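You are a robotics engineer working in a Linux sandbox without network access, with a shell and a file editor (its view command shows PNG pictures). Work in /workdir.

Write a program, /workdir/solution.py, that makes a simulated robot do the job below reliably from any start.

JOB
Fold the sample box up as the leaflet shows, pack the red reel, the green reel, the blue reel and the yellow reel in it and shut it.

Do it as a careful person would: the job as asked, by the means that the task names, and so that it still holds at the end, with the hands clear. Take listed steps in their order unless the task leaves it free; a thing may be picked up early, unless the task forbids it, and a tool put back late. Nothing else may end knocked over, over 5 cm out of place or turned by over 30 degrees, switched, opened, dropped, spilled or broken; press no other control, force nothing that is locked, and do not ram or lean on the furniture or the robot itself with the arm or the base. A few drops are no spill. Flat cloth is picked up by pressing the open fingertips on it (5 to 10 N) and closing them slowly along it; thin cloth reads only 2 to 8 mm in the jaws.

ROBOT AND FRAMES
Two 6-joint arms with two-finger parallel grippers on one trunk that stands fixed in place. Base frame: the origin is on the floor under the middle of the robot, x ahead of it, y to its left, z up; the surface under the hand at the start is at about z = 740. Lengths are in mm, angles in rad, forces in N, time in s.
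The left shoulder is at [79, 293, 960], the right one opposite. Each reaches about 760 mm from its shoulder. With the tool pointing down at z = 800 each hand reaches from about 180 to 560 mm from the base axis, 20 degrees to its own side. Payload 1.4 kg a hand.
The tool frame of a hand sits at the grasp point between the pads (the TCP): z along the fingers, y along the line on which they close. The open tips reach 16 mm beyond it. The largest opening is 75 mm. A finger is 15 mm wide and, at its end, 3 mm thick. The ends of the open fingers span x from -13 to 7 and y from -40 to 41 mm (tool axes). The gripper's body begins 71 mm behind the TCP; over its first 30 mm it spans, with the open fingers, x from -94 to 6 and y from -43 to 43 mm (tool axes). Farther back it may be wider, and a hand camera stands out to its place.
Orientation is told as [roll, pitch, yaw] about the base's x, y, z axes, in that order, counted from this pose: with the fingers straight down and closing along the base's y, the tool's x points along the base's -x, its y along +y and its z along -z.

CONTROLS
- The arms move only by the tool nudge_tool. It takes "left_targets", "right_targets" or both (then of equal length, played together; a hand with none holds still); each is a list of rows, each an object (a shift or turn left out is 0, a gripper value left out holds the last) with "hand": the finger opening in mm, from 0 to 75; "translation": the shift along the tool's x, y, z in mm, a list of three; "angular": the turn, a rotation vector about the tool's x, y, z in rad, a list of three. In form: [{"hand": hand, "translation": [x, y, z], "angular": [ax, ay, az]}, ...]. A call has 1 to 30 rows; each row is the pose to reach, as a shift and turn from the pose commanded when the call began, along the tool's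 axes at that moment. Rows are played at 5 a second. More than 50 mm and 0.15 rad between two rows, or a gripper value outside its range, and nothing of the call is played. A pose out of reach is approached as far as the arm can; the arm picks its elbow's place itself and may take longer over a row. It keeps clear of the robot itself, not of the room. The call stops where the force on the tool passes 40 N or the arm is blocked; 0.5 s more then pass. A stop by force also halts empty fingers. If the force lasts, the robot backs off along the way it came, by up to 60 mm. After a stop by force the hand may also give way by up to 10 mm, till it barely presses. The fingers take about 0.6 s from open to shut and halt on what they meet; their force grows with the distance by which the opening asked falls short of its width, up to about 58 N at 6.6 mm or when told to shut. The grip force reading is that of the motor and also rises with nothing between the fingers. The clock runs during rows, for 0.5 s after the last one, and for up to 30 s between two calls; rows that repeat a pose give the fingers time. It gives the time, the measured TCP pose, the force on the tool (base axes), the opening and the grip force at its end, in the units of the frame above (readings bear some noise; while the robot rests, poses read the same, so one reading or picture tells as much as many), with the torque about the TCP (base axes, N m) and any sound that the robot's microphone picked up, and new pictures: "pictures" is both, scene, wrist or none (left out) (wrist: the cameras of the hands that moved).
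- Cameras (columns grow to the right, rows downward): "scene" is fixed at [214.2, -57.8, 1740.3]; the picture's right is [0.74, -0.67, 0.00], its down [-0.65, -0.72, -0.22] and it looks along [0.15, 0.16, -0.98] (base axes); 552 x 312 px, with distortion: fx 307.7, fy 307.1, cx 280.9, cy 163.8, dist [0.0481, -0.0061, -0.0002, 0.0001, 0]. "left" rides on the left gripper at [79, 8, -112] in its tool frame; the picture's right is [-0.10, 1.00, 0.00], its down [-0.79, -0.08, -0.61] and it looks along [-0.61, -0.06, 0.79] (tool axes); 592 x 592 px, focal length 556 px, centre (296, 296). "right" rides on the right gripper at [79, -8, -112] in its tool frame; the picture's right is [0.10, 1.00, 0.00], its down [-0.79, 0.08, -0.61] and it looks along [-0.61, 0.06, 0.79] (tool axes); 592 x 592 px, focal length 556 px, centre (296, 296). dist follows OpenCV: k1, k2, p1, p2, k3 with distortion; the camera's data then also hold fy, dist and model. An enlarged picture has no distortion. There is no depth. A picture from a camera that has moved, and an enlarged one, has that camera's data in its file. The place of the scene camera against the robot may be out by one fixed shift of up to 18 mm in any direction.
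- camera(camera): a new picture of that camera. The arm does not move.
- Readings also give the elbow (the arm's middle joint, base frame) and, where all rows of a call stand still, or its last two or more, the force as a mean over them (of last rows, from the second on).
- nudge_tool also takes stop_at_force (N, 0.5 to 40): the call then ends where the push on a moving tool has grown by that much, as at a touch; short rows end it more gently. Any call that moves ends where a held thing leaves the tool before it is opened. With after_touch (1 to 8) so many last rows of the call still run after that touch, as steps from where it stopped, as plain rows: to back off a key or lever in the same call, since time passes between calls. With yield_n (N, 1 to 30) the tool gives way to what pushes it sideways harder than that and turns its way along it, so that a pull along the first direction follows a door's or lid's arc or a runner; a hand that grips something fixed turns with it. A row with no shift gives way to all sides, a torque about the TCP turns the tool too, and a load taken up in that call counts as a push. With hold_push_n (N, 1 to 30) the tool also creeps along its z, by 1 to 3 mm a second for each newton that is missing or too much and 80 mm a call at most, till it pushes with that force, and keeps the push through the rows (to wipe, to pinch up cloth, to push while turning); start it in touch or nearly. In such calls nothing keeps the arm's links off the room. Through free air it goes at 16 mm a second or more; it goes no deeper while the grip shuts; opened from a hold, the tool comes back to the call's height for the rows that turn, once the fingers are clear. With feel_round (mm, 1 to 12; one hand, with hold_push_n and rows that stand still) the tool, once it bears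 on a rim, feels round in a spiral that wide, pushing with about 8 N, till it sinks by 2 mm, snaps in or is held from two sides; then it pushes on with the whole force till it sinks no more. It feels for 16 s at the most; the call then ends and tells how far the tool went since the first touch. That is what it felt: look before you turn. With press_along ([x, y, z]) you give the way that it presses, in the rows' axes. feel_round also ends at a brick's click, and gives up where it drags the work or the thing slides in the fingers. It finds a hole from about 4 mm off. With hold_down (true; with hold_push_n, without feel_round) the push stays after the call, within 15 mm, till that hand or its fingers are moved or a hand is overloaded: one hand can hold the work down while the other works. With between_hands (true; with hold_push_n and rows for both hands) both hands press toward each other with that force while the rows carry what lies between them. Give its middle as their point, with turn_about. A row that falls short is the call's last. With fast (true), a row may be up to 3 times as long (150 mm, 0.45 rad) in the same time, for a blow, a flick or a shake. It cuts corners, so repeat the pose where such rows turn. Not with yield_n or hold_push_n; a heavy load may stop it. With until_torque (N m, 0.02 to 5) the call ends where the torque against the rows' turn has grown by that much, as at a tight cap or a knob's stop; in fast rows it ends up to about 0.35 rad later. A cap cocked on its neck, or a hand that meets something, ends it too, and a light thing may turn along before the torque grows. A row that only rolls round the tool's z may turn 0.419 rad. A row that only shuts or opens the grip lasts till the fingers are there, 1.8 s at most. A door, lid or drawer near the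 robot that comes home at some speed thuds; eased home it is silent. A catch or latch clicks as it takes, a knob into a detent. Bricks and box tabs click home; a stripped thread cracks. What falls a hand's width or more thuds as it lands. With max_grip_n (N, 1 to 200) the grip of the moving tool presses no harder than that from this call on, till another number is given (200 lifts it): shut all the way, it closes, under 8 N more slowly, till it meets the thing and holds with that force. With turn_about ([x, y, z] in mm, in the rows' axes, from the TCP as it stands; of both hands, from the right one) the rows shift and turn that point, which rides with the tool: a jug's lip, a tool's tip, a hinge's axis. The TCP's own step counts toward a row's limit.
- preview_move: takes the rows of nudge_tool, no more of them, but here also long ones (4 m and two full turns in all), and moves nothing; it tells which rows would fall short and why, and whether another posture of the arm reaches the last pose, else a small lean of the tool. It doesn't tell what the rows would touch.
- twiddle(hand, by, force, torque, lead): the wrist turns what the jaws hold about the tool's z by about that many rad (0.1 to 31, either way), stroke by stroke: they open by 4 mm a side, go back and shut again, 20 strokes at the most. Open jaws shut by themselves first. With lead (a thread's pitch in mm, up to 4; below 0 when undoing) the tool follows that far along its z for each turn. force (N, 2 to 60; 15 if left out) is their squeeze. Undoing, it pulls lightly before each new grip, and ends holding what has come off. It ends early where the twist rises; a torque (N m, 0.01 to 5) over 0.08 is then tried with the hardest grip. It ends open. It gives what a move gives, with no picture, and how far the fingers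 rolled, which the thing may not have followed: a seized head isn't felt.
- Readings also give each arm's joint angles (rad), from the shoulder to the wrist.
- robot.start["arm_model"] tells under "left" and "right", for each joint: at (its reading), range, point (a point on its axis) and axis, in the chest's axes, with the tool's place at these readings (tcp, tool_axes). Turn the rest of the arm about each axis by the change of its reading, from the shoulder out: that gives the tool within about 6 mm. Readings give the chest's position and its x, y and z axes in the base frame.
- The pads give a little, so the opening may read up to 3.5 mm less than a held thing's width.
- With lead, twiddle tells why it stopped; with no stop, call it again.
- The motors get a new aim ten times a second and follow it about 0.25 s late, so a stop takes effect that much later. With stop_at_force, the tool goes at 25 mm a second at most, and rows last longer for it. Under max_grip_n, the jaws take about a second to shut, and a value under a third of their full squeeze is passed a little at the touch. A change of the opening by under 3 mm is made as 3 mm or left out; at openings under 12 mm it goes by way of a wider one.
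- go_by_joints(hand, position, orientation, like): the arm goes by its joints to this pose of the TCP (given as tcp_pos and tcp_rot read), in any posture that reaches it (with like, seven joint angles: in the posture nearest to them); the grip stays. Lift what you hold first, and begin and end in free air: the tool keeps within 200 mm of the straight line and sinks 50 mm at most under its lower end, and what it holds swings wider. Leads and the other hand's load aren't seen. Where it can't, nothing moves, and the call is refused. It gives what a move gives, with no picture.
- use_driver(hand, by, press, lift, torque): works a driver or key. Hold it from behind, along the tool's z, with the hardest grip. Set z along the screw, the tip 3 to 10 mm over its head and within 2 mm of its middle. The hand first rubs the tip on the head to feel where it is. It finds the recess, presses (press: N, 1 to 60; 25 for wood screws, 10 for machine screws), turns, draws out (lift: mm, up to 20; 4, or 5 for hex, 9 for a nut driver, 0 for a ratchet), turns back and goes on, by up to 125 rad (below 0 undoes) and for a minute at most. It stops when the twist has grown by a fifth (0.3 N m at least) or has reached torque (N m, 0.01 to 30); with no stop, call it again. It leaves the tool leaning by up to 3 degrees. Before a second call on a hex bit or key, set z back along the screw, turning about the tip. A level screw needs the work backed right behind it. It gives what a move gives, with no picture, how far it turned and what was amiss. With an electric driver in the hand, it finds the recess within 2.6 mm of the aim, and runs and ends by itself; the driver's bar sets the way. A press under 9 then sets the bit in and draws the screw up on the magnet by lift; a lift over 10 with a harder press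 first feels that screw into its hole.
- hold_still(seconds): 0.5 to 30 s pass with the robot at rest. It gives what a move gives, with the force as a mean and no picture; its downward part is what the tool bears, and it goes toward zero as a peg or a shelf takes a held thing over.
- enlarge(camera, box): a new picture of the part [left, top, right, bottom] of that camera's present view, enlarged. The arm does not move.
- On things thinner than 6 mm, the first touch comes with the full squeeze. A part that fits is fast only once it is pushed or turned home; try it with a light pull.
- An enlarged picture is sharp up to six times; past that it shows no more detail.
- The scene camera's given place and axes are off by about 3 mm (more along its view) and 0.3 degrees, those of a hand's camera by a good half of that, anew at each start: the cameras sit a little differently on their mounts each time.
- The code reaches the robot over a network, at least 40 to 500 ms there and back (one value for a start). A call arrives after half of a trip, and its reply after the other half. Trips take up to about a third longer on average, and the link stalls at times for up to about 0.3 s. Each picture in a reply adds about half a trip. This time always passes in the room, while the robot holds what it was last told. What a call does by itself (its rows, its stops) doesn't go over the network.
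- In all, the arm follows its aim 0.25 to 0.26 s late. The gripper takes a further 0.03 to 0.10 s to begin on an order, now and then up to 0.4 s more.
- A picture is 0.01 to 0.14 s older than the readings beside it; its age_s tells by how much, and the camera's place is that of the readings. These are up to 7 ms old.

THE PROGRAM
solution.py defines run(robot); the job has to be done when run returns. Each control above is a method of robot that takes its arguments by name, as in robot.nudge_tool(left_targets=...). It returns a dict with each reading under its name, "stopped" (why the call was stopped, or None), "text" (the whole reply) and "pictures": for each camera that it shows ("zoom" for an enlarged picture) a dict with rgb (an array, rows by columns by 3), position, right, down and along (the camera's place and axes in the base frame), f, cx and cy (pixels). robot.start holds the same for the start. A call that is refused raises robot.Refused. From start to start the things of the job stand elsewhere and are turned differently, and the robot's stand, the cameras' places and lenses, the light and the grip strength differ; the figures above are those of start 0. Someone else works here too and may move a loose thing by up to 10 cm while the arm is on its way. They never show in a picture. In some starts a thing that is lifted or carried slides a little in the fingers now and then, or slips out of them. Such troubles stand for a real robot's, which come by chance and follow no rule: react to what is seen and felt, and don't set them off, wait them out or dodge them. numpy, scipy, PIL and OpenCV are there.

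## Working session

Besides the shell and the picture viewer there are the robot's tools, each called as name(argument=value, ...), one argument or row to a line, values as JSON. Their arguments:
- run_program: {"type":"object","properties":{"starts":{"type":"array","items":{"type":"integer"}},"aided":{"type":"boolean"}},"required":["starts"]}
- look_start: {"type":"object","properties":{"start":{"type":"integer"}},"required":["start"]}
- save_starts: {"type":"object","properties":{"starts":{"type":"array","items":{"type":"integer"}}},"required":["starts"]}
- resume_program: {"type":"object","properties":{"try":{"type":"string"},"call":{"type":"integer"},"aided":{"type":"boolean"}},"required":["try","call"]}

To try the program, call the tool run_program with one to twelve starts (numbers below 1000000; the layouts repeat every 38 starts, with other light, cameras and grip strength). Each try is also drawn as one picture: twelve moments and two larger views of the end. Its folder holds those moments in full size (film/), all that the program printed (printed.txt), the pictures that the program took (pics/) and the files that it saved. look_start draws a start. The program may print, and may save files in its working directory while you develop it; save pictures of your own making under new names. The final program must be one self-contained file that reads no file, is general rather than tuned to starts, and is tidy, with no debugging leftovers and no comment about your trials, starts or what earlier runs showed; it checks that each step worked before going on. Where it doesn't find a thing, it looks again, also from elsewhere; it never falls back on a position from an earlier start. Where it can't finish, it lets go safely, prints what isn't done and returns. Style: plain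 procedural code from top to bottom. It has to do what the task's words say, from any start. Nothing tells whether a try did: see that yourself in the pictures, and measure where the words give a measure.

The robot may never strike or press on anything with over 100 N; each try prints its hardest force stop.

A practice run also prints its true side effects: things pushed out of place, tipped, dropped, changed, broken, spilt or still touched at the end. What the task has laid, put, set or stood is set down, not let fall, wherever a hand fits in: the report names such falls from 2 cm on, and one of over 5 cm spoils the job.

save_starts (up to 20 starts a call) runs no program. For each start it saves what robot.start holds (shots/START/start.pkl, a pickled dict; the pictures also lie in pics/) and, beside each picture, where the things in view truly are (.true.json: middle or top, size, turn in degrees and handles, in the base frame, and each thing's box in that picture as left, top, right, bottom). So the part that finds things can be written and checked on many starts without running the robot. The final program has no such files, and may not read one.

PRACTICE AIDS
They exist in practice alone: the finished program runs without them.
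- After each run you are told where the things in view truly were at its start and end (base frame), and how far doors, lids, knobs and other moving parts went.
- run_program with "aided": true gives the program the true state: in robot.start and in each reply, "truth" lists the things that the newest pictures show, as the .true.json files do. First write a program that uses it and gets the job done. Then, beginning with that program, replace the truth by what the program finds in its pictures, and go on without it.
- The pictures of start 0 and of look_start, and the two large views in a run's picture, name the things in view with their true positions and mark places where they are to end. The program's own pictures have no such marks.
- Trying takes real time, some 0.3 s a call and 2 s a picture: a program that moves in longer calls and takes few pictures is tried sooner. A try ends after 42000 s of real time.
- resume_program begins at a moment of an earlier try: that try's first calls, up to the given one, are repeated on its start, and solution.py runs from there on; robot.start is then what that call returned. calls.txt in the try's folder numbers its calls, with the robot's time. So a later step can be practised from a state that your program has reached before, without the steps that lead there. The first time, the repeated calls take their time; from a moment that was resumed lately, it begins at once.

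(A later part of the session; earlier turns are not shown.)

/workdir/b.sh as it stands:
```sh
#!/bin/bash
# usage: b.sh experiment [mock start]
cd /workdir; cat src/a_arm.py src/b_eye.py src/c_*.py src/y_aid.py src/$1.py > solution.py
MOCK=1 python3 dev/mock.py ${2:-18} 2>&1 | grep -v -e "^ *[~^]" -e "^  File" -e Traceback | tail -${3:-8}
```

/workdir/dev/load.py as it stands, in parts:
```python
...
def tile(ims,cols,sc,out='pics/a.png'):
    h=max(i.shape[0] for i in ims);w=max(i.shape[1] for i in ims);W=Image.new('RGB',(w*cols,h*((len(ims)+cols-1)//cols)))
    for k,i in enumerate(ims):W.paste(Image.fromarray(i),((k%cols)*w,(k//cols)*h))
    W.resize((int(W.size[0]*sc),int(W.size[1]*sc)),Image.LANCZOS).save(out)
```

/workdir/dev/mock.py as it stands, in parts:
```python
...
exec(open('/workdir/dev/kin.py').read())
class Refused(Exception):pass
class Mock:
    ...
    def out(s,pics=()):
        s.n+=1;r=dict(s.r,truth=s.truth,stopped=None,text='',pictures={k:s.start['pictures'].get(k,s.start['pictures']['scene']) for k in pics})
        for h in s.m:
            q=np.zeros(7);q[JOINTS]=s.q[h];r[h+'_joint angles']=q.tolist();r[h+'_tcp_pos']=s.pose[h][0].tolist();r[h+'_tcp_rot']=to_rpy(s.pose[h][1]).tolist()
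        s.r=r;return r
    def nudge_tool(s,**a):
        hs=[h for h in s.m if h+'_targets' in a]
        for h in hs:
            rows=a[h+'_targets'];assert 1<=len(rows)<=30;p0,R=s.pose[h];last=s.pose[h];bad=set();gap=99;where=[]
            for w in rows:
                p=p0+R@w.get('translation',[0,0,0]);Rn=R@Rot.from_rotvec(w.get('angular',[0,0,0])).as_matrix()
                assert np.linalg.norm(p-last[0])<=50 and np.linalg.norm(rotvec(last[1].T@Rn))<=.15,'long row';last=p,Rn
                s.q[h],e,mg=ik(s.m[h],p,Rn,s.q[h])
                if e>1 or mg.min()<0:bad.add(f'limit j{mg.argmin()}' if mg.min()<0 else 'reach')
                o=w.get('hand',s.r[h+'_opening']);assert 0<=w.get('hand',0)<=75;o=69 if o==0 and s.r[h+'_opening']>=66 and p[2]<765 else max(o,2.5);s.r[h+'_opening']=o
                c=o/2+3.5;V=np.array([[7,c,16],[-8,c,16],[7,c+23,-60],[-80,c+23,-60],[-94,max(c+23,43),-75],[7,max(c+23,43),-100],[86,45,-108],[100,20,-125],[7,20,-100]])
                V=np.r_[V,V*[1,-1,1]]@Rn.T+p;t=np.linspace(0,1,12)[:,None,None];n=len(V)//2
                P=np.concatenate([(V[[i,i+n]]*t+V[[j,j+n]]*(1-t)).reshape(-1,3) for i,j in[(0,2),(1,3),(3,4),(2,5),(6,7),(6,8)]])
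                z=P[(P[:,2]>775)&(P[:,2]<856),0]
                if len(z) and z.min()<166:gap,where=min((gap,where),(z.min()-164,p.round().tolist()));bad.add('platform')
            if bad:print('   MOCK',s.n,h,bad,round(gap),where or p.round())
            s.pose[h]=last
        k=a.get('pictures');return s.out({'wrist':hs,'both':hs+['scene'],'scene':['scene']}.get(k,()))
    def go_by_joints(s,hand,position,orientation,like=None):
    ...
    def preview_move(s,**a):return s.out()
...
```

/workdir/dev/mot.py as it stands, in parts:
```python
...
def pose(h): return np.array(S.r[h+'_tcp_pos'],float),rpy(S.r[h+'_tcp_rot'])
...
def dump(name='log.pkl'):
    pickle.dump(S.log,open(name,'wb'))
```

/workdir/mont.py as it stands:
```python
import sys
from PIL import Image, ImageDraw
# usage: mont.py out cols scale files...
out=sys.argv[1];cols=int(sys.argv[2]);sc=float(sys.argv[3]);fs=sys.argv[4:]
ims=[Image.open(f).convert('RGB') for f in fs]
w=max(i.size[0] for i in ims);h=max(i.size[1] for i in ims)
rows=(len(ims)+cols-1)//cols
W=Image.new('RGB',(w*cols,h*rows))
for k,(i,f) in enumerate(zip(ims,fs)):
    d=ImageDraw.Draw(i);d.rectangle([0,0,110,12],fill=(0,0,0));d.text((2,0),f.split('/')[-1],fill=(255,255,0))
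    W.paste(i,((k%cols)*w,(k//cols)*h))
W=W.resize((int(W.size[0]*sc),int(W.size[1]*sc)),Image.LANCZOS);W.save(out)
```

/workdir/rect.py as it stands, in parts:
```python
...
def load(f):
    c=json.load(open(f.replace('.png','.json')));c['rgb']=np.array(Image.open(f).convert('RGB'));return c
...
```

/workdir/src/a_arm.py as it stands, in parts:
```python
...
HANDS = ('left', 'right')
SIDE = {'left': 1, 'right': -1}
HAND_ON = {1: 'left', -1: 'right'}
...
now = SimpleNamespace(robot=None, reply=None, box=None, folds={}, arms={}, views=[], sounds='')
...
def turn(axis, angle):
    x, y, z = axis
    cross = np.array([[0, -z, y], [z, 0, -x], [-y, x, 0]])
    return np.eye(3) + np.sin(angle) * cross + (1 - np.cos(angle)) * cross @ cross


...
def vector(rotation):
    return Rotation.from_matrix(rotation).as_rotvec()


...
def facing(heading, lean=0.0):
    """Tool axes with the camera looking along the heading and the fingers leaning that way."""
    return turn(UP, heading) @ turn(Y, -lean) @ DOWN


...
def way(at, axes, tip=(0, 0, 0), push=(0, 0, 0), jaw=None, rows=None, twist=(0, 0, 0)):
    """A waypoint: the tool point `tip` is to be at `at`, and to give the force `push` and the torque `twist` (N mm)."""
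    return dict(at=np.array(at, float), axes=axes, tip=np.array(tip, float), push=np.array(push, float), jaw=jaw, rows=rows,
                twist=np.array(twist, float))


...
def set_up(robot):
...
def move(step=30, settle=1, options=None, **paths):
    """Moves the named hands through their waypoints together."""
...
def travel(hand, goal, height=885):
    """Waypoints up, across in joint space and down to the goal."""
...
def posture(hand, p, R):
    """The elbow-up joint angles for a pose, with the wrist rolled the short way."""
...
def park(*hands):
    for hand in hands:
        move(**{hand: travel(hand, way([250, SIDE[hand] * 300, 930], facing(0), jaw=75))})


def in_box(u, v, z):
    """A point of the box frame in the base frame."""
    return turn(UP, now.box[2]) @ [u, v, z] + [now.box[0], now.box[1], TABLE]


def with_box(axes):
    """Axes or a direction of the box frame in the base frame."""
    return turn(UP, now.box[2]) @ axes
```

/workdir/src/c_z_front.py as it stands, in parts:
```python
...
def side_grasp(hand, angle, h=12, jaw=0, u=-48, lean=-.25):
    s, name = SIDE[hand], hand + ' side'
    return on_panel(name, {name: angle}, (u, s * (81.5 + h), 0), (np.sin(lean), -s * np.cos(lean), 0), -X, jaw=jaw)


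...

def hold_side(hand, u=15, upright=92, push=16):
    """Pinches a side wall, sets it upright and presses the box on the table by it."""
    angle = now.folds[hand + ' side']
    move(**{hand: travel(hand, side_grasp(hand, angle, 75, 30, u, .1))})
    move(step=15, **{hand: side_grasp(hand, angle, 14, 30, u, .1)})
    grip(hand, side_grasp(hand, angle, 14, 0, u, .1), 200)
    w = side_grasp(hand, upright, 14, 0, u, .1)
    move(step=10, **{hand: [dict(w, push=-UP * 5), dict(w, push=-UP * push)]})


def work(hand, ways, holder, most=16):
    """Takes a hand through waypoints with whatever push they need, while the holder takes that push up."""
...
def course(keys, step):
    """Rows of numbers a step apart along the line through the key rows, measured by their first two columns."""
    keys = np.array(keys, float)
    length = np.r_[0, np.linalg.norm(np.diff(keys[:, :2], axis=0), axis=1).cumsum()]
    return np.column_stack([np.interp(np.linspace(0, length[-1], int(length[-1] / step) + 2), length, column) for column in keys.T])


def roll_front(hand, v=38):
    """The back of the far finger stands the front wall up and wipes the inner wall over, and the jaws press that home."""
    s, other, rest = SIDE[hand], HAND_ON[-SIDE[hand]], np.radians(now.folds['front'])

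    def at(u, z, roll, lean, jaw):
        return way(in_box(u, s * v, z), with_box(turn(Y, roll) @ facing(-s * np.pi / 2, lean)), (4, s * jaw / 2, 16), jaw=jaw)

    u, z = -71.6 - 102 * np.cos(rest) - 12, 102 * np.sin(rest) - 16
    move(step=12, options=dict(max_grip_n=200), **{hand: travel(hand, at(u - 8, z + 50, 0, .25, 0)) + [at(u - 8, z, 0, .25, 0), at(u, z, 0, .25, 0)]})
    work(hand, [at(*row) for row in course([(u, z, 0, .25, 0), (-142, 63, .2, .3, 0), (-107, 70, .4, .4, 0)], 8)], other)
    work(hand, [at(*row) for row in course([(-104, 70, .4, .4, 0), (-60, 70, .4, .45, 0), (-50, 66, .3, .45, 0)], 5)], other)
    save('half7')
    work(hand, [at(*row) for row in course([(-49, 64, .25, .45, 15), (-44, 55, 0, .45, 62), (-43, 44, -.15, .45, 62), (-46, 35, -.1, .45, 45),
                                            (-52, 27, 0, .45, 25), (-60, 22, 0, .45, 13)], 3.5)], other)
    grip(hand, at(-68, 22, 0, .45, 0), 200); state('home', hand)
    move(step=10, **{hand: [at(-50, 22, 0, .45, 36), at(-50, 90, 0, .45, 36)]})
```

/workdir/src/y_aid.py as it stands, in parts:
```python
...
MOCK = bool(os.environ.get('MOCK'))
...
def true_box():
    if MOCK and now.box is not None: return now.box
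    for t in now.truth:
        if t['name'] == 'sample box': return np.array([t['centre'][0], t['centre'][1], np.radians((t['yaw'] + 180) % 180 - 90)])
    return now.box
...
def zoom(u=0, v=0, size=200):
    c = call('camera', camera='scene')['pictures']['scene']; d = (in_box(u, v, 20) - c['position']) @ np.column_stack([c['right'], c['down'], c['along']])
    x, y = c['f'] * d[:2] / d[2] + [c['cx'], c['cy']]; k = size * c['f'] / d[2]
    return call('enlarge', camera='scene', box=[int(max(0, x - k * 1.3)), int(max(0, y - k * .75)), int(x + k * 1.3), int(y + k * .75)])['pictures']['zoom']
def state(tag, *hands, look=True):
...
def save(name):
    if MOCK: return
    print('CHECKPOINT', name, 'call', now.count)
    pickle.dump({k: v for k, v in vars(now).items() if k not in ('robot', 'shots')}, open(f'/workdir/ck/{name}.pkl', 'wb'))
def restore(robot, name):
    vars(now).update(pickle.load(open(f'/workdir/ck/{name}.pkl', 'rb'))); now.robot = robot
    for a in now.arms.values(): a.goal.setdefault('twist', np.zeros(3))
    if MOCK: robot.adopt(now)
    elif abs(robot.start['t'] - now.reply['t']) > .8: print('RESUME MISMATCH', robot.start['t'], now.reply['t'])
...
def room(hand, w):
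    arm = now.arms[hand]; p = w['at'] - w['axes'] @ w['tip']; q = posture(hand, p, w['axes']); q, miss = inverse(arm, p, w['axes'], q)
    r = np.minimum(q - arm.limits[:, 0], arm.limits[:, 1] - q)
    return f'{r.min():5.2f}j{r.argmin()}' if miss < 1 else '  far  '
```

```bash
cd /workdir; python3 - <<'EOF'
s=open('src/c_z_front.py').read()
s=s.replace("u, z = -71.6 - 102 * np.cos(rest) - 12, 102 * np.sin(rest) - 16","u, z = -71.6 - 102 * np.cos(rest) - 12, 102 * np.sin(rest) - 14")
s=s.replace("travel(hand, at(u - 8, z + 50, 0, .25, 0)) + [at(u - 8, z, 0, .25, 0), at(u, z, 0, .25, 0)]","travel(hand, at(u - 6, z + 50, .2, .25, 0)) + [at(u - 6, z, .2, .25, 0), at(u, z, .2, .25, 0)]")
s=s.replace("course([(u, z, 0, .25, 0),","course([(u, z, .2, .25, 0),")
open('src/c_z_front.py','w').write(s)
EOF
cat > src/e5.py <<'EOF'
def run(robot):
    restore(robot, 'held7'); now.box = true_box()
    roll_front('right'); state('off')
    move(left=[side_grasp('left', 90, 14, 0, 15, .1), side_grasp('left', 88, 14, 30, 15, .1), side_grasp('left', 88, 75, 30, 15, .1)]); state('free'); park(*HANDS); zoom()
    save('rolled7')
EOF
./b.sh e5 7 20
```

```text
mock ok 48 calls
```

resume_program(
  try="057_start7",
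  call=177,
  aided=true,
)

```text
start 7: the program crashed; ended at 454 s after 13 calls; force stops 0; side effects: sample box left side is still touched; sample box inner is still touched; picture: runs/058_start7/film.png
truly, at the start (base frame, mm): sample box middle [306.0, -21.0, 741.0], turned -90.0 degrees; reel middle [336.0, 304.0, 754.0], turned 93.0 degrees; sample box inside top [307.0, -21.0, 743.0], turned -90.0 degrees; reel middle [246.0, 299.0, 754.0], turned 93.0 degrees; reel middle [303.0, -382.0, 754.0], turned -19.0 degrees; reel middle [332.0, -297.0, 754.0], turned -19.0 degrees; sample box left side middle [305.0, 85.0, 741.0], turned to -0.0 degrees (shut 90.0, open 0.0); sample box right back ear middle [401.0, -126.0, 741.0], turned to 0.0 degrees (shut 90.0, open 0.0); sample box right side middle [306.0, -126.0, 741.0], turned to -0.0 degrees (shut 90.0, open 0.0); sample box left back ear middle [400.0, 85.0, 741.0], turned to 0.0 degrees (shut 90.0, open 0.0); sample box left front ear middle [207.0, 84.0, 741.0], turned to -0.0 degrees (shut 90.0, open 0.0); sample box back wall middle [401.0, -20.0, 741.0], turned to -0.0 degrees (shut 90.0, open 0.0); sample box right lid wing middle [495.0, -115.0, 741.0], turned to 0.0 degrees (shut 90.0, open 0.0); sample box right front ear middle [209.0, -127.0, 741.0], turned to -0.0 degrees (shut 90.0, open 0.0); sample box front wall middle [210.0, -21.0, 741.0], turned to -0.0 degrees (shut 90.0, open 0.0); second sample tray middle [318.0, -340.0, 746.0], turned -19.0 degrees
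truly, at the end (base frame, mm): sample box middle [382.0, -19.0, 741.0], turned -90.0 degrees; reel middle [336.0, 304.0, 754.0], turned 93.0 degrees; sample box inside top [384.0, -19.0, 743.0], turned -90.0 degrees; reel middle [246.0, 299.0, 754.0], turned 93.0 degrees; reel middle [303.0, -382.0, 754.0], turned -19.0 degrees; reel middle [332.0, -297.0, 754.0], turned -19.0 degrees; sample box left side middle [382.0, 61.0, 766.0], turned to 92.0 degrees (shut 90.0, open 0.0); sample box inner wall middle [258.0, -20.0, 800.0], turned to 5.0 degrees (shut 90.0, open 0.0); sample box left back ear middle [448.0, 35.0, 765.0], turned to 95.0 degrees (shut 90.0, open 0.0); sample box wall top middle [274.0, -20.0, 778.0], turned to 5.5 degrees (shut 90.0, open 0.0); sample box left front ear middle [316.0, 32.0, 764.0], turned to 94.6 degrees (shut 90.0, open 0.0); sample box right front ear middle [316.0, -81.0, 773.0], turned to 93.5 degrees (shut 90.0, open 0.0); sample box front wall middle [293.0, -20.0, 758.0], turned to 44.2 degrees (shut 90.0, open 0.0); sample box back wall middle [478.0, -19.0, 741.0], turned to 0.0 degrees (shut 90.0, open 0.0); sample box right back ear middle [448.0, -82.0, 773.0], turned to 94.8 degrees (shut 90.0, open 0.0); sample box right side middle [382.0, -108.0, 765.0], turned to 72.3 degrees (shut 90.0, open 0.0)
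truly, parts that move: sample box left side turns from 90 (shut) to 0 (open) degrees: -0 at the start, -0 to 92 on the way, 92 at the end; sample box right back ear turns from 90 (shut) to 0 (open) degrees: 0 at the start, 0 to 94.8 on the way, 94.8 at the end; sample box right side turns from 90 (shut) to 0 (open) degrees: -0 at the start, -0 to 72.3 on the way, 72.3 at the end; sample box left back ear turns from 90 (shut) to 0 (open) degrees: 0 at the start, 0 to 95.1 on the way, 95 at the end; sample box left front ear turns from 90 (shut) to 0 (open) degrees: -0 at the start, -0 to 94.6 on the way, 94.6 at the end; sample box back wall turns from 90 (shut) to 0 (open) degrees: -0 at the start, -0 to 0.2 on the way, 0 at the end; sample box right lid wing turns from 90 (shut) to 0 (open) degrees: 0 at the start, 0 to 0 on the way, 0 at the end; sample box right front ear turns from 90 (shut) to 0 (open) degrees: -0 at the start, -0 to 93.6 on the way, 93.5 at the end
w [-160.   48.] [ 0.4 -0.1  1.3] #183 r e[0,0,2] F[-1,-1,-4] o0.0 g42 | 382,-19,741 y0 t0 ls=92 lbe=95 lfe=95 front=33 rfe=94 rbe=95 rs=72 
w [-143.   62.] [ 1.2 -0.1 -1.2] #187 r e[-7,0,2] F[-3,0,-1] o0.0 g42 | 382,-19,741 y0 t0 ls=92 lbe=95 lfe=95 front=42 rfe=94 rbe=95 rs=72 
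   TEXT ['t: 453.5', 'right hand out of reach, approached as far as the arm can: row 1 (row 1: the arm would meet the other arm; short by 9.0 mm and 0.017 rad)', "left joints allow a turn about the tool's z of: [0.0, -1.396]", "right joints allow a turn about the tool's z of: [0.0, -1.222]"]
Traceback (most recent call last):
  File "solution.py", line 841, in run
    roll_front('right'); state('off')
    ~~~~~~~~~~^^^^^^^^^
  File "solution.py", line 765, in roll_front
    work(hand, [at(*row) for row in course([(u, z, .2, .25, 0), (-142, 63, .2, .3, 0), (-107, 70, .4, .4, 0)], 8)], other)
    ~~~~^^^^^^^^^^^^^^^^^^^^^^^^^^^^^^^^^^^^^^^^^^^^^^^^^^^^^^^^^^^^^^^^^^^^^^^^^^^^^^^^^^^^^^^^^^^^^^^^^^^^^^^^^^^^^^^^^^
  File "solution.py", line 745, in work
    move(**{hand: dict(w, push=push), holder: dict(held, push=held['push'] * UP - level, twist=-np.cross(w['at'] - held['at'], level) * UP)})
    ~~~~^^^^^^^^^^^^^^^^^^^^^^^^^^^^^^^^^^^^^^^^^^^^^^^^^^^^^^^^^^^^^^^^^^^^^^^^^^^^^^^^^^^^^^^^^^^^^^^^^^^^^^^^^^^^^^^^^^^^^^^^^^^^^^^^^^^^^
  File "solution.py", line 212, in move
    play({hand: path[first:first + 30] for hand, path in fine.items()}, options or {})
    ~~~~^^^^^^^^^^^^^^^^^^^^^^^^^^^^^^^^^^^^^^^^^^^^^^^^^^^^^^^^^^^^^^^^^^^^^^^^^^^^^^
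  File "solution.py", line 229, in play
    raise Trouble(f"a move was cut short: {reply['stopped'] or 'out of reach'}")
<run_path>.Trouble: a move was cut short: out of reach
```

```bash
cd /workdir; grep -l preview_move dev/*.py src/*.py runs/*/solution.py | head; grep -B12 -A12 -h "preview_move" $(grep -l "other arm" dev/e*.py src/e*.py runs/*/solution.py | head -1) | tail -50; python3 - <<'EOF'
import pickle,numpy as np
s=pickle.load(open('/workdir/shots/7/start.pkl','rb'))
m=s['arm_model']['left']
for k in m: print(k,np.round(m[k],3).tolist() if not isinstance(m[k],str) else m[k])
EOF
```

```text
dev/e1.py
dev/e9.py
dev/mock.py
src/e4.py
runs/005_start0/solution.py
runs/020_start7/solution.py
runs/046_start7/solution.py
at [0.594, 0.364, 0.0, 1.495, 1.28, 1.562, 0.59]
range [[-2.583, 3.019], [-1.536, 2.059], [0.0, 0.0], [0.035, 3.054], [-1.536, 1.536], [0.035, 3.107], [-2.059, 2.059]]
point [[60.0, 300.0, -40.9], [76.6, 288.8, 0.0], [76.6, 288.8, 0.0], [154.4, 236.2, 246.7], [363.1, 95.1, 234.8], [396.1, 72.9, 160.9], [363.2, 94.8, 125.5]]
axis [[0.0, 0.0, -1.0], [0.56, 0.829, 0.0], [0.0, 0.0, 0.0], [0.56, 0.829, 0.0], [0.56, 0.829, 0.0], [0.829, -0.56, 0.003], [0.002, 0.008, 1.0]]Traceback (most recent call last):
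  File "<stdin>", line 4, in <module>
    return _wrapfunc(a, 'round', decimals=decimals, out=out)
    return _wrapit(obj, method, *args, **kwds)
    result = getattr(arr, method)(*args, **kwds)
numpy._core._exceptions._UFuncOutputCastingError: Cannot cast ufunc 'multiply' output from dtype('float64') to dtype('bool') with casting rule 'same_kind'
```

```bash
cd /workdir; cat src/e4.py; cat dev/e9.py | head -40; cat runs/020_start7/printed.txt | head -12 | cut -c1-300
```

```text
import re
def probe(hand, R, y, z, jaw):
    p0, R0 = now.arms[hand].sent
    rows = [dict(translation=(R0.T @ (np.array([x, y, z]) - p0)).tolist(), angular=vector(R0.T @ R).tolist(), hand=jaw) for x in np.arange(330, 99, -8)]
    t = now.robot.preview_move(**{hand + '_targets': rows})['text']
    return t
def run(robot):
    set_up(robot); park(*HANDS)
    out = []
    for hd in 0, -45, -90, -135, 45:
        for lean in -.3, 0, .3:
            for roll in (0, -.3) if lean == 0 else (0,):
                for z in 760, 785, 820, 860, 900:
                    for jaw in 10, 75:
                        R = turn(X, roll) @ facing(np.radians(hd), lean)
                        out.append((hd, lean, roll, z, jaw, 80, probe('left', R, 80, z, jaw)))
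    for y in -40, 0, 40, 120, 160, 200:
        for z in 760, 785, 820, 860, 900:
            out.append((0, 0, 0, z, 10, y, probe('left', facing(0), y, z, 10)))
    pickle.dump(out, open('/workdir/ck/probe.pkl', 'wb'))
    print(out[0][-1][:700])
import re
def prev(**paths):
    a={}
    for h,path in paths.items():
        p0,Rc=S.cmd[h];a[h+'_targets']=[{'translation':(Rc.T@(np.array(p,float)-p0)).tolist(),'angular':rotvec(Rc.T@R).tolist()} for p,R in path]
    return S.robot.preview_move(**a)
def short(t):
    m=re.findall(r'row (\d+): ([^;]*); short by ([\d.]+) mm',t);return [(int(a),b[-12:],float(c)) for a,b,c in m]
def run(robot):
    begin(robot);park('left')
    first=True
    for yaw,lean in((0,0),(0,.3),(0,.6),(1.57,0),(1.57,.5)):
        for y in(-130,0):
            out=[]
            for z in(660,700,756,800,850,900,950):
                R=heading(yaw,lean);r=prev(right=[((420,y,z),R),((20,y,z),R)]);s=short(r['text'])
                if first:print(r);first=False
                out.append(' '.join(f"{'!' if k==1 else ''}{20+d:.0f}{'b' if 'body' in w else 'r'}" for k,w,d in s) or str(r['text'][:60]))
            print(yaw,lean,y,out)
    for (yl,ll),(yr,lr),dx in(((0,0),(0,0),0),((0,.4),(0,.4),0),((-1.57,.0),(1.57,.0),0),((-1.57,.4),(1.57,.4),0),((-1.57,.7),(1.57,.7),0),((-1.57,.7),(1.57,.0),0),((-1.57,.7),(0,.2),0),((-1.57,.4),(0,.2),0),((-.8,.4),(.8,.4),0),((-.8,.7),(.8,.7),0),((-1.57,.4),(1.57,.4),-110),((-.8,.4),(.8,.4),-110),((0,.3),(0,.3),-110)):
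        RL=heading(yl,ll);RR=heading(yr,lr);pl=np.array([370,20,790])-16*RL[:,2];pr=np.array([370+dx,-250,790])-16*RR[:,2]
        r=prev(left=[(pl,RL)]*2,right=[(pr,RR),(pr+[0,290,0],RR)]);print((yl,ll),(yr,lr),dx,[(k,w,round(d-20)) for k,w,d in short(r['text'])])
{'stopped': None, 'text': "right hand would fall short: row 2 (row 2: the arm would meet the robot's body; short by 232.0 mm and 0.0 rad; no clear posture reaches the last pose from here)", 'right hand would fall short': "row 2 (row 2: the arm would meet the robot's body; short by 232.0 mm and 0.0 r
0 0 -130 ['252b', '266b', '172b', '172b', '170b', 'every row is in reach', 'every row is in reach']
0 0 0 ['254b', '268b', '171b', '172b', '172b', '!26r', '!71r']
0 0.3 -130 ['206b', '292b', '299b', '189b', '172b', 'every row is in reach', 'every row is in reach']
0 0.3 0 ['224b', '292b', '298b', '190b', '175b', '119b', '119b']
0 0.6 -130 ['279b', '254b', '318b', '319b', '178b', '44r', '44r']
0 0.6 0 ['272b', '254b', '317b', '318b', '179b', '139b', '139b']
1.57 0 -130 ['190b', '191b', '227b', '226b', '208b', '27b', '27b']
1.57 0 0 ['191b', '191b', '227b', '226b', '208b', '47b', '!72r']
1.57 0.5 -130 ['209b', '227b', '227b', '226b', '208b', '113b', '93b']
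1.57 0.5 0 ['213b', '227b', '227b', '226b', '208b', '47b', '47b']
(0, 0) (0, 0) 0 [(2, 'he other arm', 141)]
```

```bash
cd /workdir; cat > src/e4.py <<'EOF'
import re
def run(robot):
    set_up(robot); park(*HANDS)
    rng = np.random.default_rng(1); out = []; t0 = time.time()
    while len(out) < (3 if MOCK else 1400) and time.time() - t0 < 1500:
        P = {}
        for h in HANDS:
            s = SIDE[h]
            R = turn(X, -s * rng.uniform(-.15, .35)) @ turn(Y, rng.uniform(-.3, .3)) @ facing(-s * rng.choice([0, 0, 1.57, 1.57, rng.uniform(-.6, 2.1)]), rng.uniform(-.1, .6))
            P[h] = np.array([rng.uniform(290, 440), s * rng.uniform(10, 80), rng.uniform(765, 850)]), R, float(rng.choice([0, 0, 40, 75]))
        if any(room(h, way(p + Y * SIDE[h] * d, R))[:4].strip() in ('far',) or float(room(h, way(p + Y * SIDE[h] * d, R))[:5]) < .03 for h, (p, R, j) in P.items() for d in (0, 150) if 'far' not in room(h, way(p + Y * SIDE[h] * d, R))): continue
        mover = rng.choice(HANDS); a = {}
        for h, (p, R, jaw) in P.items():
            p0, R0 = now.arms[h].sent
            pts = [p + Y * SIDE[h] * 230, p - Y * SIDE[h] * 120] if h == mover else [p, p]
            a[h + '_targets'] = [dict(translation=(R0.T @ (q - p0)).tolist(), angular=vector(R0.T @ R).tolist(), hand=jaw) for q in pts]
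        try: out.append((P, str(mover), robot.preview_move(**a)['text']))
        except robot.Refused as e: print(e); break
    if not MOCK: pickle.dump((out, now.arms), open('/workdir/ck/pairs.pkl', 'wb'))
    print(len(out), time.time() - t0, out[0][-1][:400])
EOF
./b.sh e4 7 20
```

```text
3 0.03622245788574219 
mock ok 7 calls
```

run_program(
  starts=[7],
)

```text
start 7: the program ran to its end; ended at 276 s after 1404 calls; force stops 0; side effects: none; picture: runs/059_start7/film.png
truly, at the start (base frame, mm): sample box middle [306.0, -21.0, 741.0], turned -90.0 degrees; reel middle [336.0, 304.0, 754.0], turned 93.0 degrees; sample box inside top [307.0, -21.0, 743.0], turned -90.0 degrees; reel middle [246.0, 299.0, 754.0], turned 93.0 degrees; reel middle [303.0, -382.0, 754.0], turned -19.0 degrees; reel middle [332.0, -297.0, 754.0], turned -19.0 degrees; sample box left side middle [305.0, 85.0, 741.0], turned to -0.0 degrees (shut 90.0, open 0.0); sample box right back ear middle [401.0, -126.0, 741.0], turned to 0.0 degrees (shut 90.0, open 0.0); sample box right side middle [306.0, -126.0, 741.0], turned to -0.0 degrees (shut 90.0, open 0.0); sample box left back ear middle [400.0, 85.0, 741.0], turned to 0.0 degrees (shut 90.0, open 0.0); sample box left front ear middle [207.0, 84.0, 741.0], turned to -0.0 degrees (shut 90.0, open 0.0); sample box back wall middle [401.0, -20.0, 741.0], turned to -0.0 degrees (shut 90.0, open 0.0); sample box right lid wing middle [495.0, -115.0, 741.0], turned to 0.0 degrees (shut 90.0, open 0.0); sample box right front ear middle [209.0, -127.0, 741.0], turned to -0.0 degrees (shut 90.0, open 0.0); sample box front wall middle [210.0, -21.0, 741.0], turned to -0.0 degrees (shut 90.0, open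 0.0); second sample tray middle [318.0, -340.0, 746.0], turned -19.0 degrees
truly, at the end (base frame, mm): sample box middle [306.0, -21.0, 741.0], turned -90.0 degrees; reel middle [336.0, 304.0, 754.0], turned 93.0 degrees; sample box inside top [307.0, -21.0, 743.0], turned -90.0 degrees; reel middle [246.0, 299.0, 754.0], turned 93.0 degrees; reel middle [303.0, -382.0, 754.0], turned -19.0 degrees; reel middle [332.0, -297.0, 754.0], turned -19.0 degrees; first sample tray middle [291.0, 301.0, 746.0], turned 93.0 degrees; second sample tray middle [318.0, -340.0, 746.0], turned -19.0 degrees; sample box right front ear middle [209.0, -127.0, 741.0], turned to -0.0 degrees (shut 90.0, open 0.0); sample box right side middle [306.0, -126.0, 741.0], turned to -0.0 degrees (shut 90.0, open 0.0); sample box left front ear middle [207.0, 84.0, 741.0], turned to -0.0 degrees (shut 90.0, open 0.0); sample box left side middle [305.0, 85.0, 741.0], turned to -0.0 degrees (shut 90.0, open 0.0); sample box right back ear middle [401.0, -126.0, 741.0], turned to 0.0 degrees (shut 90.0, open 0.0); sample box left back ear middle [400.0, 85.0, 741.0], turned to 0.0 degrees (shut 90.0, open 0.0); sample box front wall middle [210.0, -21.0, 741.0], turned to -0.0 degrees (shut 90.0, open 0.0); sample box wall top middle [182.0, -22.0, 741.0], turned to -0.0 degrees (shut 90.0, open 0.0)
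truly, parts that move: sample box left side turns from 90 (shut) to 0 (open) degrees: -0 at the start, -0 to -0 on the way, -0 at the end; sample box right back ear turns from 90 (shut) to 0 (open) degrees: 0 at the start, 0 to 0 on the way, 0 at the end; sample box right side turns from 90 (shut) to 0 (open) degrees: -0 at the start, -0 to -0 on the way, -0 at the end; sample box left back ear turns from 90 (shut) to 0 (open) degrees: 0 at the start, 0 to 0 on the way, 0 at the end; sample box left front ear turns from 90 (shut) to 0 (open) degrees: -0 at the start, -0 to -0 on the way, -0 at the end; sample box back wall turns from 90 (shut) to 0 (open) degrees: -0 at the start, -0 to -0 on the way, -0 at the end; sample box right lid wing turns from 90 (shut) to 0 (open) degrees: 0 at the start, 0 to 0 on the way, 0 at the end; sample box right front ear turns from 90 (shut) to 0 (open) degrees: -0 at the start, -0 to -0 on the way, -0 at the end
1400 324.25207018852234 right hand would fall short: row 2 (row 2: the arm would meet the other arm; short by 130.0 mm and 0.0 rad; another posture of the arm reaches the last pose)
```

```bash
cd /workdir; cat > dev/fitpairs.py <<'EOF'
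import pickle,re,numpy as np,collections
from scipy.optimize import least_squares
out,arms=pickle.load(open('/workdir/ck/pairs.pkl','rb'))
SIDE={'left':1,'right':-1};D=[];c=collections.Counter()
for P,mover,t in out:
    m=re.findall(r'(left|right) hand would fall short: [^(]*\(row (\d+): ([^;]*); short by ([\d.]+) mm',t)
    key=tuple((h==mover,r,w[-10:]) for h,r,w,d in m);c[key]+=1
    if key==((True,'2',' other arm'),):
        d=float(m[0][3]);Q=dict(P);p,R,j=P[mover];Q[mover]=(p+np.array([0,1,0])*SIDE[mover]*(d-120),R,j);D.append(Q)
print(c.most_common(8),len(D))
pickle.dump(D,open('/workdir/ck/pairsD.pkl','wb'))
EOF
python3 dev/fitpairs.py
```

```text
[(((True, '2', ' other arm'),), 1229), ((), 85), (((True, '1', "bot's body"),), 30), (((True, '2', ' shoulder)'),), 21), (((True, '2', ' other arm'), (False, '1', "bot's body")), 7), (((True, '1', ' shoulder)'),), 7), (((False, '1', "bot's body"), (True, '2', ' other arm')), 6), (((True, '2', 'is posture'),), 4)] 1229
```

```bash
cd /workdir; cat > dev/fit2.py <<'EOF'
import pickle,numpy as np
from scipy.optimize import least_squares
D=pickle.load(open('/workdir/ck/pairsD.pkl','rb'))
H={h:[np.array([d[h][i] for d in D]) for i in range(3)] for h in('left','right')}
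# x,y,z,r,k ; sym pairs first
sym=[(0,3,8,10,.5),(-10,10,-25,15,.5),(-35,18,-55,20,.4),(-10,20,-60,20,.4),(-75,25,-85,25,.1),(-15,25,-85,25,.1),(-45,30,-90,25,0),(-45,15,-130,35,0)]
one=[(79,8,-120,30,0),(100,8,-130,20,0),(40,0,-120,20,0),(-45,0,-180,40,0),(-45,0,-230,40,0),(-90,0,-100,25,0),(-45,0,-280,35,0)]
x0=np.array(sym+one,float);ns=len(sym)
def spheres(x,h):
    x=x.reshape(-1,5);p,R,j=H[h];a=np.r_[x,x[:ns]*[1,-1,1,1,-1]]*([1,1,1,1,1] if h=='left' else [1,-1,1,1,-1])
    c=np.repeat(a[None,:,:3],len(p),0);c[:,:,1]+=a[:,4]*j[:,None]
    return p[:,None]+c@R.transpose(0,2,1),a[:,3]
def gap(x,T=0):
    (a,ra),(b,rb)=spheres(x,'left'),spheres(x,'right')
    d=np.sqrt(np.maximum((a*a).sum(2)[:,:,None]+(b*b).sum(2)[:,None]-2*a@b.transpose(0,2,1),1))-ra[:,None]-rb
    d=d.reshape(len(d),-1);m=d.min(1)
    return m-T*np.log(np.exp(-(d-m[:,None])/T).sum(1)) if T else m
x=x0.ravel();sc=np.tile([30,30,30,15,.3],len(x0))
for T in 6,2,.7:
    x=least_squares(lambda x:np.r_[gap(x,T),(x-x0.ravel())/sc*3],x,loss='soft_l1',f_scale=3,x_scale=sc,max_nfev=25).x
    g=gap(x);print(T,np.percentile(g,[2,10,50,90,98]).round(1))
print(x.reshape(-1,5).round(1));np.save('/workdir/ck/hand.npy',x.reshape(-1,5))
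EOF
time python3 dev/fit2.py
```

```text
6 [-8.3 -2.9  4.4 11.4 17.2]
2 [-11.5  -6.3   0.4   6.9  13. ]
0.7 [-11.5  -6.5  -0.    6.5  12.3]
[[-4.980e+01 -1.890e+01 -1.720e+01  8.200e+00 -5.000e-01]
 [-1.820e+01  2.800e+01 -4.700e+01  6.900e+00  1.000e-01]
 [-9.480e+01  2.040e+01 -5.700e+01  8.800e+00  3.000e-01]
 [ 2.000e-01  5.710e+01 -6.770e+01  8.100e+00  3.000e-01]
 [-1.306e+02  7.440e+01 -5.720e+01  8.600e+00  2.000e-01]
 [-5.630e+01  1.500e+01 -9.820e+01  7.100e+00  2.000e-01]
 [-4.860e+01  1.038e+02 -7.350e+01  1.000e+01 -4.000e-01]
 [-4.920e+01  1.850e+01 -1.362e+02  8.600e+00 -5.000e-01]
 [ 7.920e+01  2.530e+01 -1.368e+02  1.320e+01 -0.000e+00]
 [ 1.065e+02 -1.830e+01 -1.147e+02  1.380e+01  2.000e-01]
 [ 1.780e+01 -2.250e+01 -1.289e+02  1.220e+01 -3.000e-01]
 [-5.710e+01 -5.830e+01 -1.804e+02  1.620e+01  0.000e+00]
 [-9.040e+01  5.800e+00 -1.940e+02  3.040e+01 -1.000e-01]
 [-1.004e+02  1.640e+01 -1.402e+02  9.900e+00 -0.000e+00]
 [-3.060e+01  5.000e+00 -2.614e+02  5.500e+01 -1.000e-01]]
real	0m47.907s
user	0m48.001s
sys	0m7.907s
```

```bash
cd /workdir; python3 - <<'EOF'
import pickle,re,numpy as np
out,arms=pickle.load(open('/workdir/ck/pairs.pkl','rb'))
d=[float(x) for P,m,t in out for x in re.findall(r'other arm; short by ([\d.]+)',t)]
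print(sorted(set(d))[:60])
EOF
python3 mont.py pics/a.png 2 1.5 runs/058_start7/film/11*.png runs/058_start7/film/06*.png
```

```text
[4.0, 7.0, 8.0, 9.0, 10.0, 11.0, 12.0, 13.0, 14.0, 16.0, 17.0, 18.0, 19.0, 20.0, 21.0, 22.0, 23.0, 24.0, 25.0, 27.0, 28.0, 30.0, 31.0, 32.0, 33.0, 34.0, 35.0, 36.0, 37.0, 38.0, 39.0, 40.0, 41.0, 42.0, 43.0, 44.0, 45.0, 46.0, 47.0, 48.0, 49.0, 50.0, 51.0, 52.0, 53.0, 54.0, 55.0, 56.0, 57.0, 58.0, 59.0, 60.0, 61.0, 62.0, 63.0, 64.0, 65.0, 66.0, 67.0, 68.0]
```

View /workdir/pics/a.png

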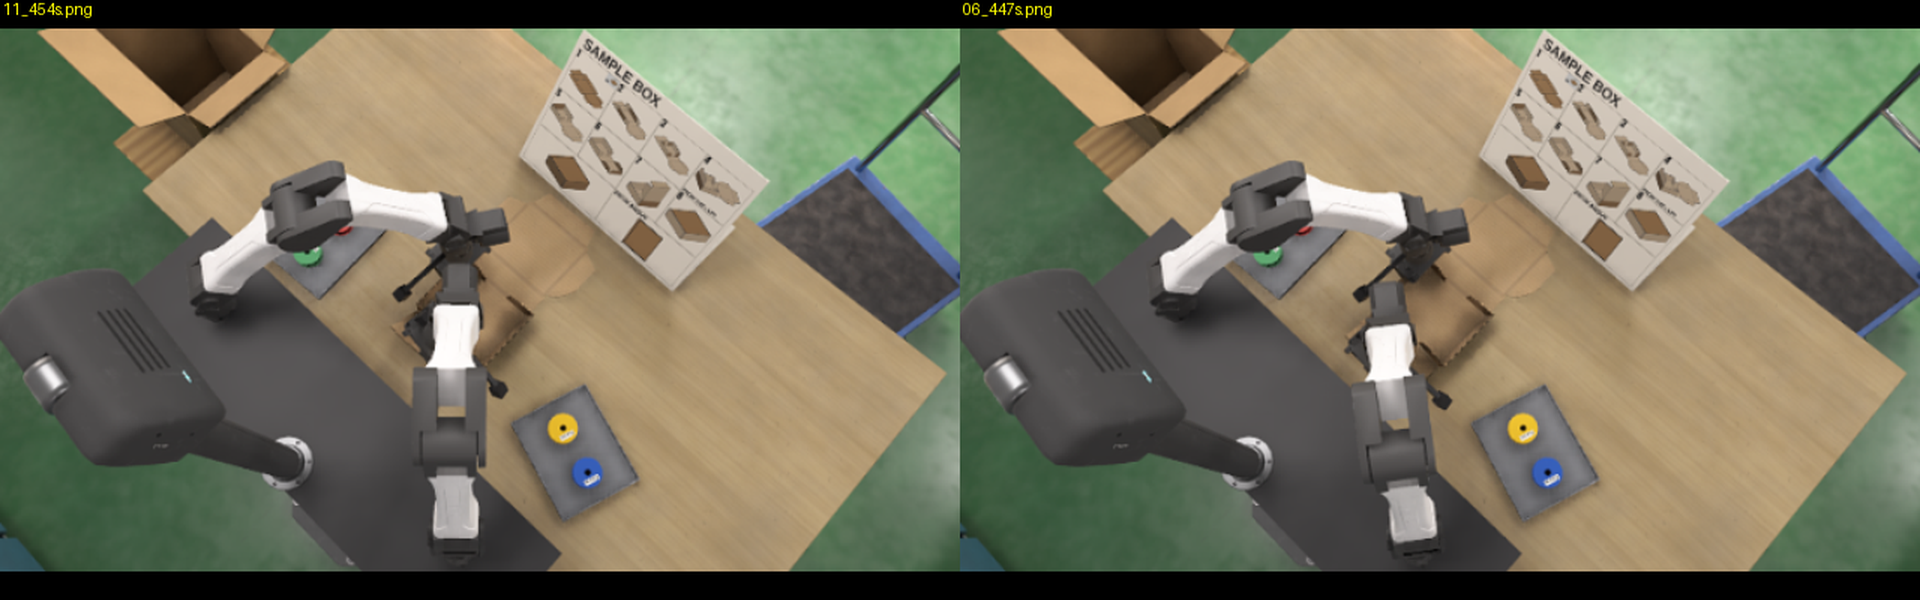

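```bash
cd /workdir; cat > dev/links.py <<'EOF'
import numpy as np
def _turn(a,t):
    x,y,z=a;K=np.array([[0,-z,y],[z,0,-x],[-y,x,0]]);return np.eye(3)+np.sin(t)*K+(1-np.cos(t))*K@K
def link_frames(points,axes,zero,q,p,Rt):
    """frames: forearm, link4, link5, tool"""
    R,sh,P,A=np.eye(3),np.zeros(3),[],[]
    for pt,ax,t in zip(points,axes,q-zero):
        P.append(R@pt+sh);A.append(R@ax);S=_turn(ax,t);sh,R=sh+R@(pt-S@pt),R@S
    def fr(o,x,y):
        x=x/np.linalg.norm(x);y=y-x*(x@y);y/=np.linalg.norm(y);return o,np.column_stack([x,y,np.cross(x,y)])
    w=P[5]+A[5]*((P[4]-P[5])@A[5])
    return [fr(P[3],P[3]-P[2],A[3]),fr(w,A[4],A[3]),fr(w,A[4],A[5]),(p,Rt)]
def balls(x,F,jaw,hand):
    """F: origins (n,4,3), axes (n,4,3,3); x rows: frame,sym,x,y,z,r,k"""
    a=np.r_[x,x[x[:,1]==1]*[1,1,1,-1,1,1,-1]].copy()
    if hand=='right':a[a[:,0]==3]*=[1,1,1,-1,1,1,-1]
    f=a[:,0].astype(int);c=np.repeat(a[None,:,2:5],len(jaw),0);c[:,:,1]+=a[:,6]*jaw[:,None]*(f==3)
    return F[0][:,f]+np.einsum('nkij,nkj->nki',F[1][:,f],c),a[:,5]
def gaps(A,B,T=0):
    (a,ra),(b,rb)=A,B
    d=np.sqrt(np.maximum((a*a).sum(2)[:,:,None]+(b*b).sum(2)[:,None]-2*a@b.transpose(0,2,1),1))-ra[:,None]-rb
    d=d.reshape(len(d),-1);m=d.min(1)
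    return m-T*np.log(np.exp(-(d-m[:,None])/T).sum(1)) if T else m
EOF
cat > dev/fit2.py <<'EOF'
import pickle,numpy as np,sys
sys.path.insert(0,'/workdir/dev');from links import *
exec(open('/workdir/src/a_arm.py').read())
now.arms=pickle.load(open('/workdir/ck/pairs.pkl','rb'))[1]
D=pickle.load(open('/workdir/ck/pairsD.pkl','rb'));H={}
for h in HANDS:
    a=now.arms[h];fs=[link_frames(a.points,a.axes,a.zero,posture(h,*d[h][:2]),*d[h][:2]) for d in D]
    H[h]=(np.array([[f[0] for f in g] for g in fs]),np.array([[f[1] for f in g] for g in fs])),np.array([d[h][2] for d in D])
    print([(f[1].T@(fs[0][3][0]-f[0])).round() for f in fs[0]])
x0=np.array([(3,1,0,3,8,10,.5),(3,1,-10,10,-25,15,.5),(3,1,-50,20,-60,20,.3),(3,1,-10,20,-60,20,.3),(3,1,-75,25,-85,25,.1),(3,1,-15,25,-85,25,.1),(3,1,-45,50,-85,20,0),(3,1,-45,15,-130,35,0),
 (3,0,79,8,-120,25,0),(3,0,100,8,-130,15,0),(3,0,30,0,-120,15,0),
 (2,0,0,0,0,45,0),(2,0,0,-35,0,40,0),(1,0,-60,0,0,40,0),(1,0,-80,15,15,25,0),(1,0,-80,-15,15,25,0),(1,0,-80,15,-15,25,0),(1,0,-80,-15,-15,25,0),(1,0,50,0,0,30,0),(1,0,50,0,60,30,0),(1,0,50,0,-60,30,0),(0,0,0,0,0,45,0),(0,0,-70,0,0,35,0)],float)
def gap(x,T=0):
    a=np.c_[x0[:,:2],x.reshape(-1,5)];return gaps(*[balls(a,*H[h],h) for h in HANDS],T)
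x=p=x0[:,2:].ravel();sc=np.tile([30,30,30,15,.3],len(x0))
for T in 6,2,.7:
    x=least_squares(lambda x:np.r_[gap(x,T),(x-p)/sc*3],x,loss='soft_l1',f_scale=2,x_scale=sc,max_nfev=25).x
    g=gap(x);print(T,np.percentile(g,[2,10,50,90,98]).round(1))
a=np.c_[x0[:,:2],x.reshape(-1,5)];np.set_printoptions(suppress=True);print(a.round(1));np.save('/workdir/ck/hand.npy',a)
EOF
time python3 dev/fit2.py
```

```text
[array([  61.,  -53., -229.]), array([ -33.,  -53., -160.]), array([ -33., -166.,   29.]), array([0., 0., 0.])]
[array([ 184.,  -30., -158.]), array([ 33., -30., 166.]), array([ 33., 166.,  29.]), array([0., 0., 0.])]
6 [-2.9  0.5  5.  10.6 14.8]
2 [-6.  -3.4  0.6  4.9  8.9]
0.7 [-7.2 -3.9  0.1  4.2  8.1]
[[   3.     1.   -21.9  -25.3   19.6    5.8    1. ]
 [   3.     1.   -24.3   23.4  -28.7    6.4    0.5]
 [   3.     1.   -76.5   38.8  -44.8    4.3   -0.2]
 [   3.     1.    -1.8   65.6  -69.3    7.2   -0.4]
 [   3.     1.  -106.9   23.9  -81.2    3.5   -0. ]
 [   3.     1.   -36.1  -15.5  -81.3    4.7   -0. ]
 [   3.     1.   -83.6   64.6  -62.3    8.1   -0. ]
 [   3.     1.   -59.4   57.9 -119.2    3.    -0.4]
 [   3.     0.    50.6   19.9  -84.9   10.9   -0.2]
 [   3.     0.    72.1  -17.   -99.2    9.2   -0. ]
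 [   3.     0.    22.8    1.3 -128.     5.9    0. ]
 [   2.     0.    13.5    0.1    0.    31.3    0. ]
 [   2.     0.   -17.    -0.9    0.8   30.     0. ]
 [   1.     0.   -73.7   10.5  -17.4   22.4    0. ]
 [   1.     0.   -53.3   20.5   17.8    6.5    0. ]
 [   1.     0.   -78.2    7.8   33.6   10.2   -0. ]
 [   1.     0.   -86.7   20.1   10.2   10.4    0. ]
 [   1.     0.   -85.8  -17.1   -2.7   11.4   -0. ]
 [   1.     0.    79.7  -11.6  -13.6   18.3   -0. ]
 [   1.     0.    75.3  -11.2   11.5   22.9    0. ]
 [   1.     0.    76.8   12.5  -50.5    5.9   -0. ]
 [   0.     0.     4.9   -0.1   -4.5   50.6    0. ]
 [   0.     0.  -200.     7.2  -16.3   35.2    0. ]]
real	2m8.816s
user	2m2.135s
sys	0m13.531s
```

```bash
cd /workdir; python3 - <<'EOF'
s=open('dev/mock.py').read()
s=s.replace("class Refused","from links import *\nHAND=np.load('/workdir/ck/hand.npy')\nclass Refused")
s=s.replace("        hs=[h for h in s.m if h+'_targets' in a]\n","        hs=[h for h in s.m if h+'_targets' in a];T={h:[(s.q[h],*s.pose[h],s.r[h+'_opening'])] if h not in hs else [] for h in s.m}\n")
s=s.replace("                c=o/2+3.5;","                T[h].append((s.q[h],p,Rn,o));c=o/2+3.5;")
s=s.replace("        k=a.get('pictures');","""        B=[]
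        for h,t in T.items():
            t=t*(len(rows)//len(t));fs=[link_frames(s.m[h]['pt'],s.m[h]['ax'],s.m[h]['at'],*r[:3]) for r in t]
            B.append(balls(HAND,(np.array([[f[0] for f in g] for g in fs]),np.array([[f[1] for f in g] for g in fs])),np.array([r[3] for r in t]),h))
        g=gaps(*B)
        if g.min()<float(os.environ.get('GAP',10)):print('   ARMS',s.n,round(g.min()),[T[h][min(g.argmin(),len(T[h])-1)][1].round().tolist() for h in T])
        k=a.get('pictures');""")
open('dev/mock.py','w').write(s)
EOF
./b.sh e5 7 60 | head -12
```

```text
   ARMS 10 10 [[372.0, 78.0, 733.0], [265.0, -58.0, 828.0]]
   ARMS 11 6 [[372.0, 78.0, 733.0], [273.0, -58.0, 830.0]]
   ARMS 12 8 [[372.0, 78.0, 733.0], [281.0, -58.0, 831.0]]
   ARMS 13 8 [[372.0, 78.0, 733.0], [284.0, -58.0, 831.0]]
   ARMS 14 9 [[372.0, 78.0, 733.0], [289.0, -58.0, 831.0]]
   ARMS 21 9 [[372.0, 78.0, 733.0], [324.0, -59.0, 831.0]]
   ARMS 22 8 [[372.0, 78.0, 733.0], [329.0, -59.0, 831.0]]
   ARMS 23 6 [[372.0, 78.0, 733.0], [330.0, -57.0, 833.0]]
   ARMS 24 7 [[373.0, 77.0, 733.0], [335.0, -58.0, 829.0]]
mock ok 48 calls
```

```bash
cd /workdir; python3 - <<'EOF'
s=open('src/c_z_front.py').read()
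s=s[:s.index('def roll_front')]+'''def roll_front(hand, v=42):
    """The sloping side of the shut fingers stands the front wall up and wipes the inner wall over, and their tip pulls that home."""
    s, other, rest = SIDE[hand], HAND_ON[-SIDE[hand]], np.radians(now.folds['front'])

    def at(u, z, lean=0):
        return way(in_box(u, s * v, z), with_box(turn(X, -s * .4) @ facing(0, lean)), (0, 0, 16), jaw=0)

    u, z = -71.6 - 102 * np.cos(rest) - 22, 102 * np.sin(rest) - 14
    move(step=12, options=dict(max_grip_n=200), **{hand: travel(hand, at(u - 8, z + 50)) + [at(u - 8, z), at(u, z)]})
    work(hand, [at(*row) for row in course([(u, z), (-150, 63), (-114, 70)], 8)], other)
    work(hand, [at(*row) for row in course([(-110, 70), (-66, 70), (-54, 66)], 5)], other)
    save('half7')
    work(hand, [at(*row) for row in course([(-51, 64, 0), (-38, 54, 0), (-34, 44, 0), (-38, 34, 0), (-45, 26, -.05), (-54, 21, -.1), (-61, 20, -.1)], 3.5)], other)
    state('home', hand)
    move(step=10, **{hand: [at(-50, 22), at(-45, 90)]})
'''
s=s.replace("def hold_side(hand, u=15, upright=92, push=16):","def hold_side(hand, u=15, upright=92, push=16, lean=0):").replace("u, .1)","u, lean)")
open('src/c_z_front.py','w').write(s)
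EOF
GAP=25 ./b.sh e5 7 60 | head -12
```

```text
   ARMS 30 25 [[374.0, 80.0, 733.0], [341.0, -68.0, 816.0]]
   ARMS 31 24 [[375.0, 80.0, 733.0], [343.0, -68.0, 814.0]]
   ARMS 32 24 [[375.0, 81.0, 733.0], [344.0, -68.0, 810.0]]
   ARMS 33 24 [[375.0, 81.0, 733.0], [345.0, -68.0, 807.0]]
   ARMS 34 24 [[375.0, 81.0, 733.0], [346.0, -68.0, 804.0]]
   ARMS 43 24 [[369.0, 83.0, 733.0], [327.0, -66.0, 782.0]]
mock ok 52 calls
```

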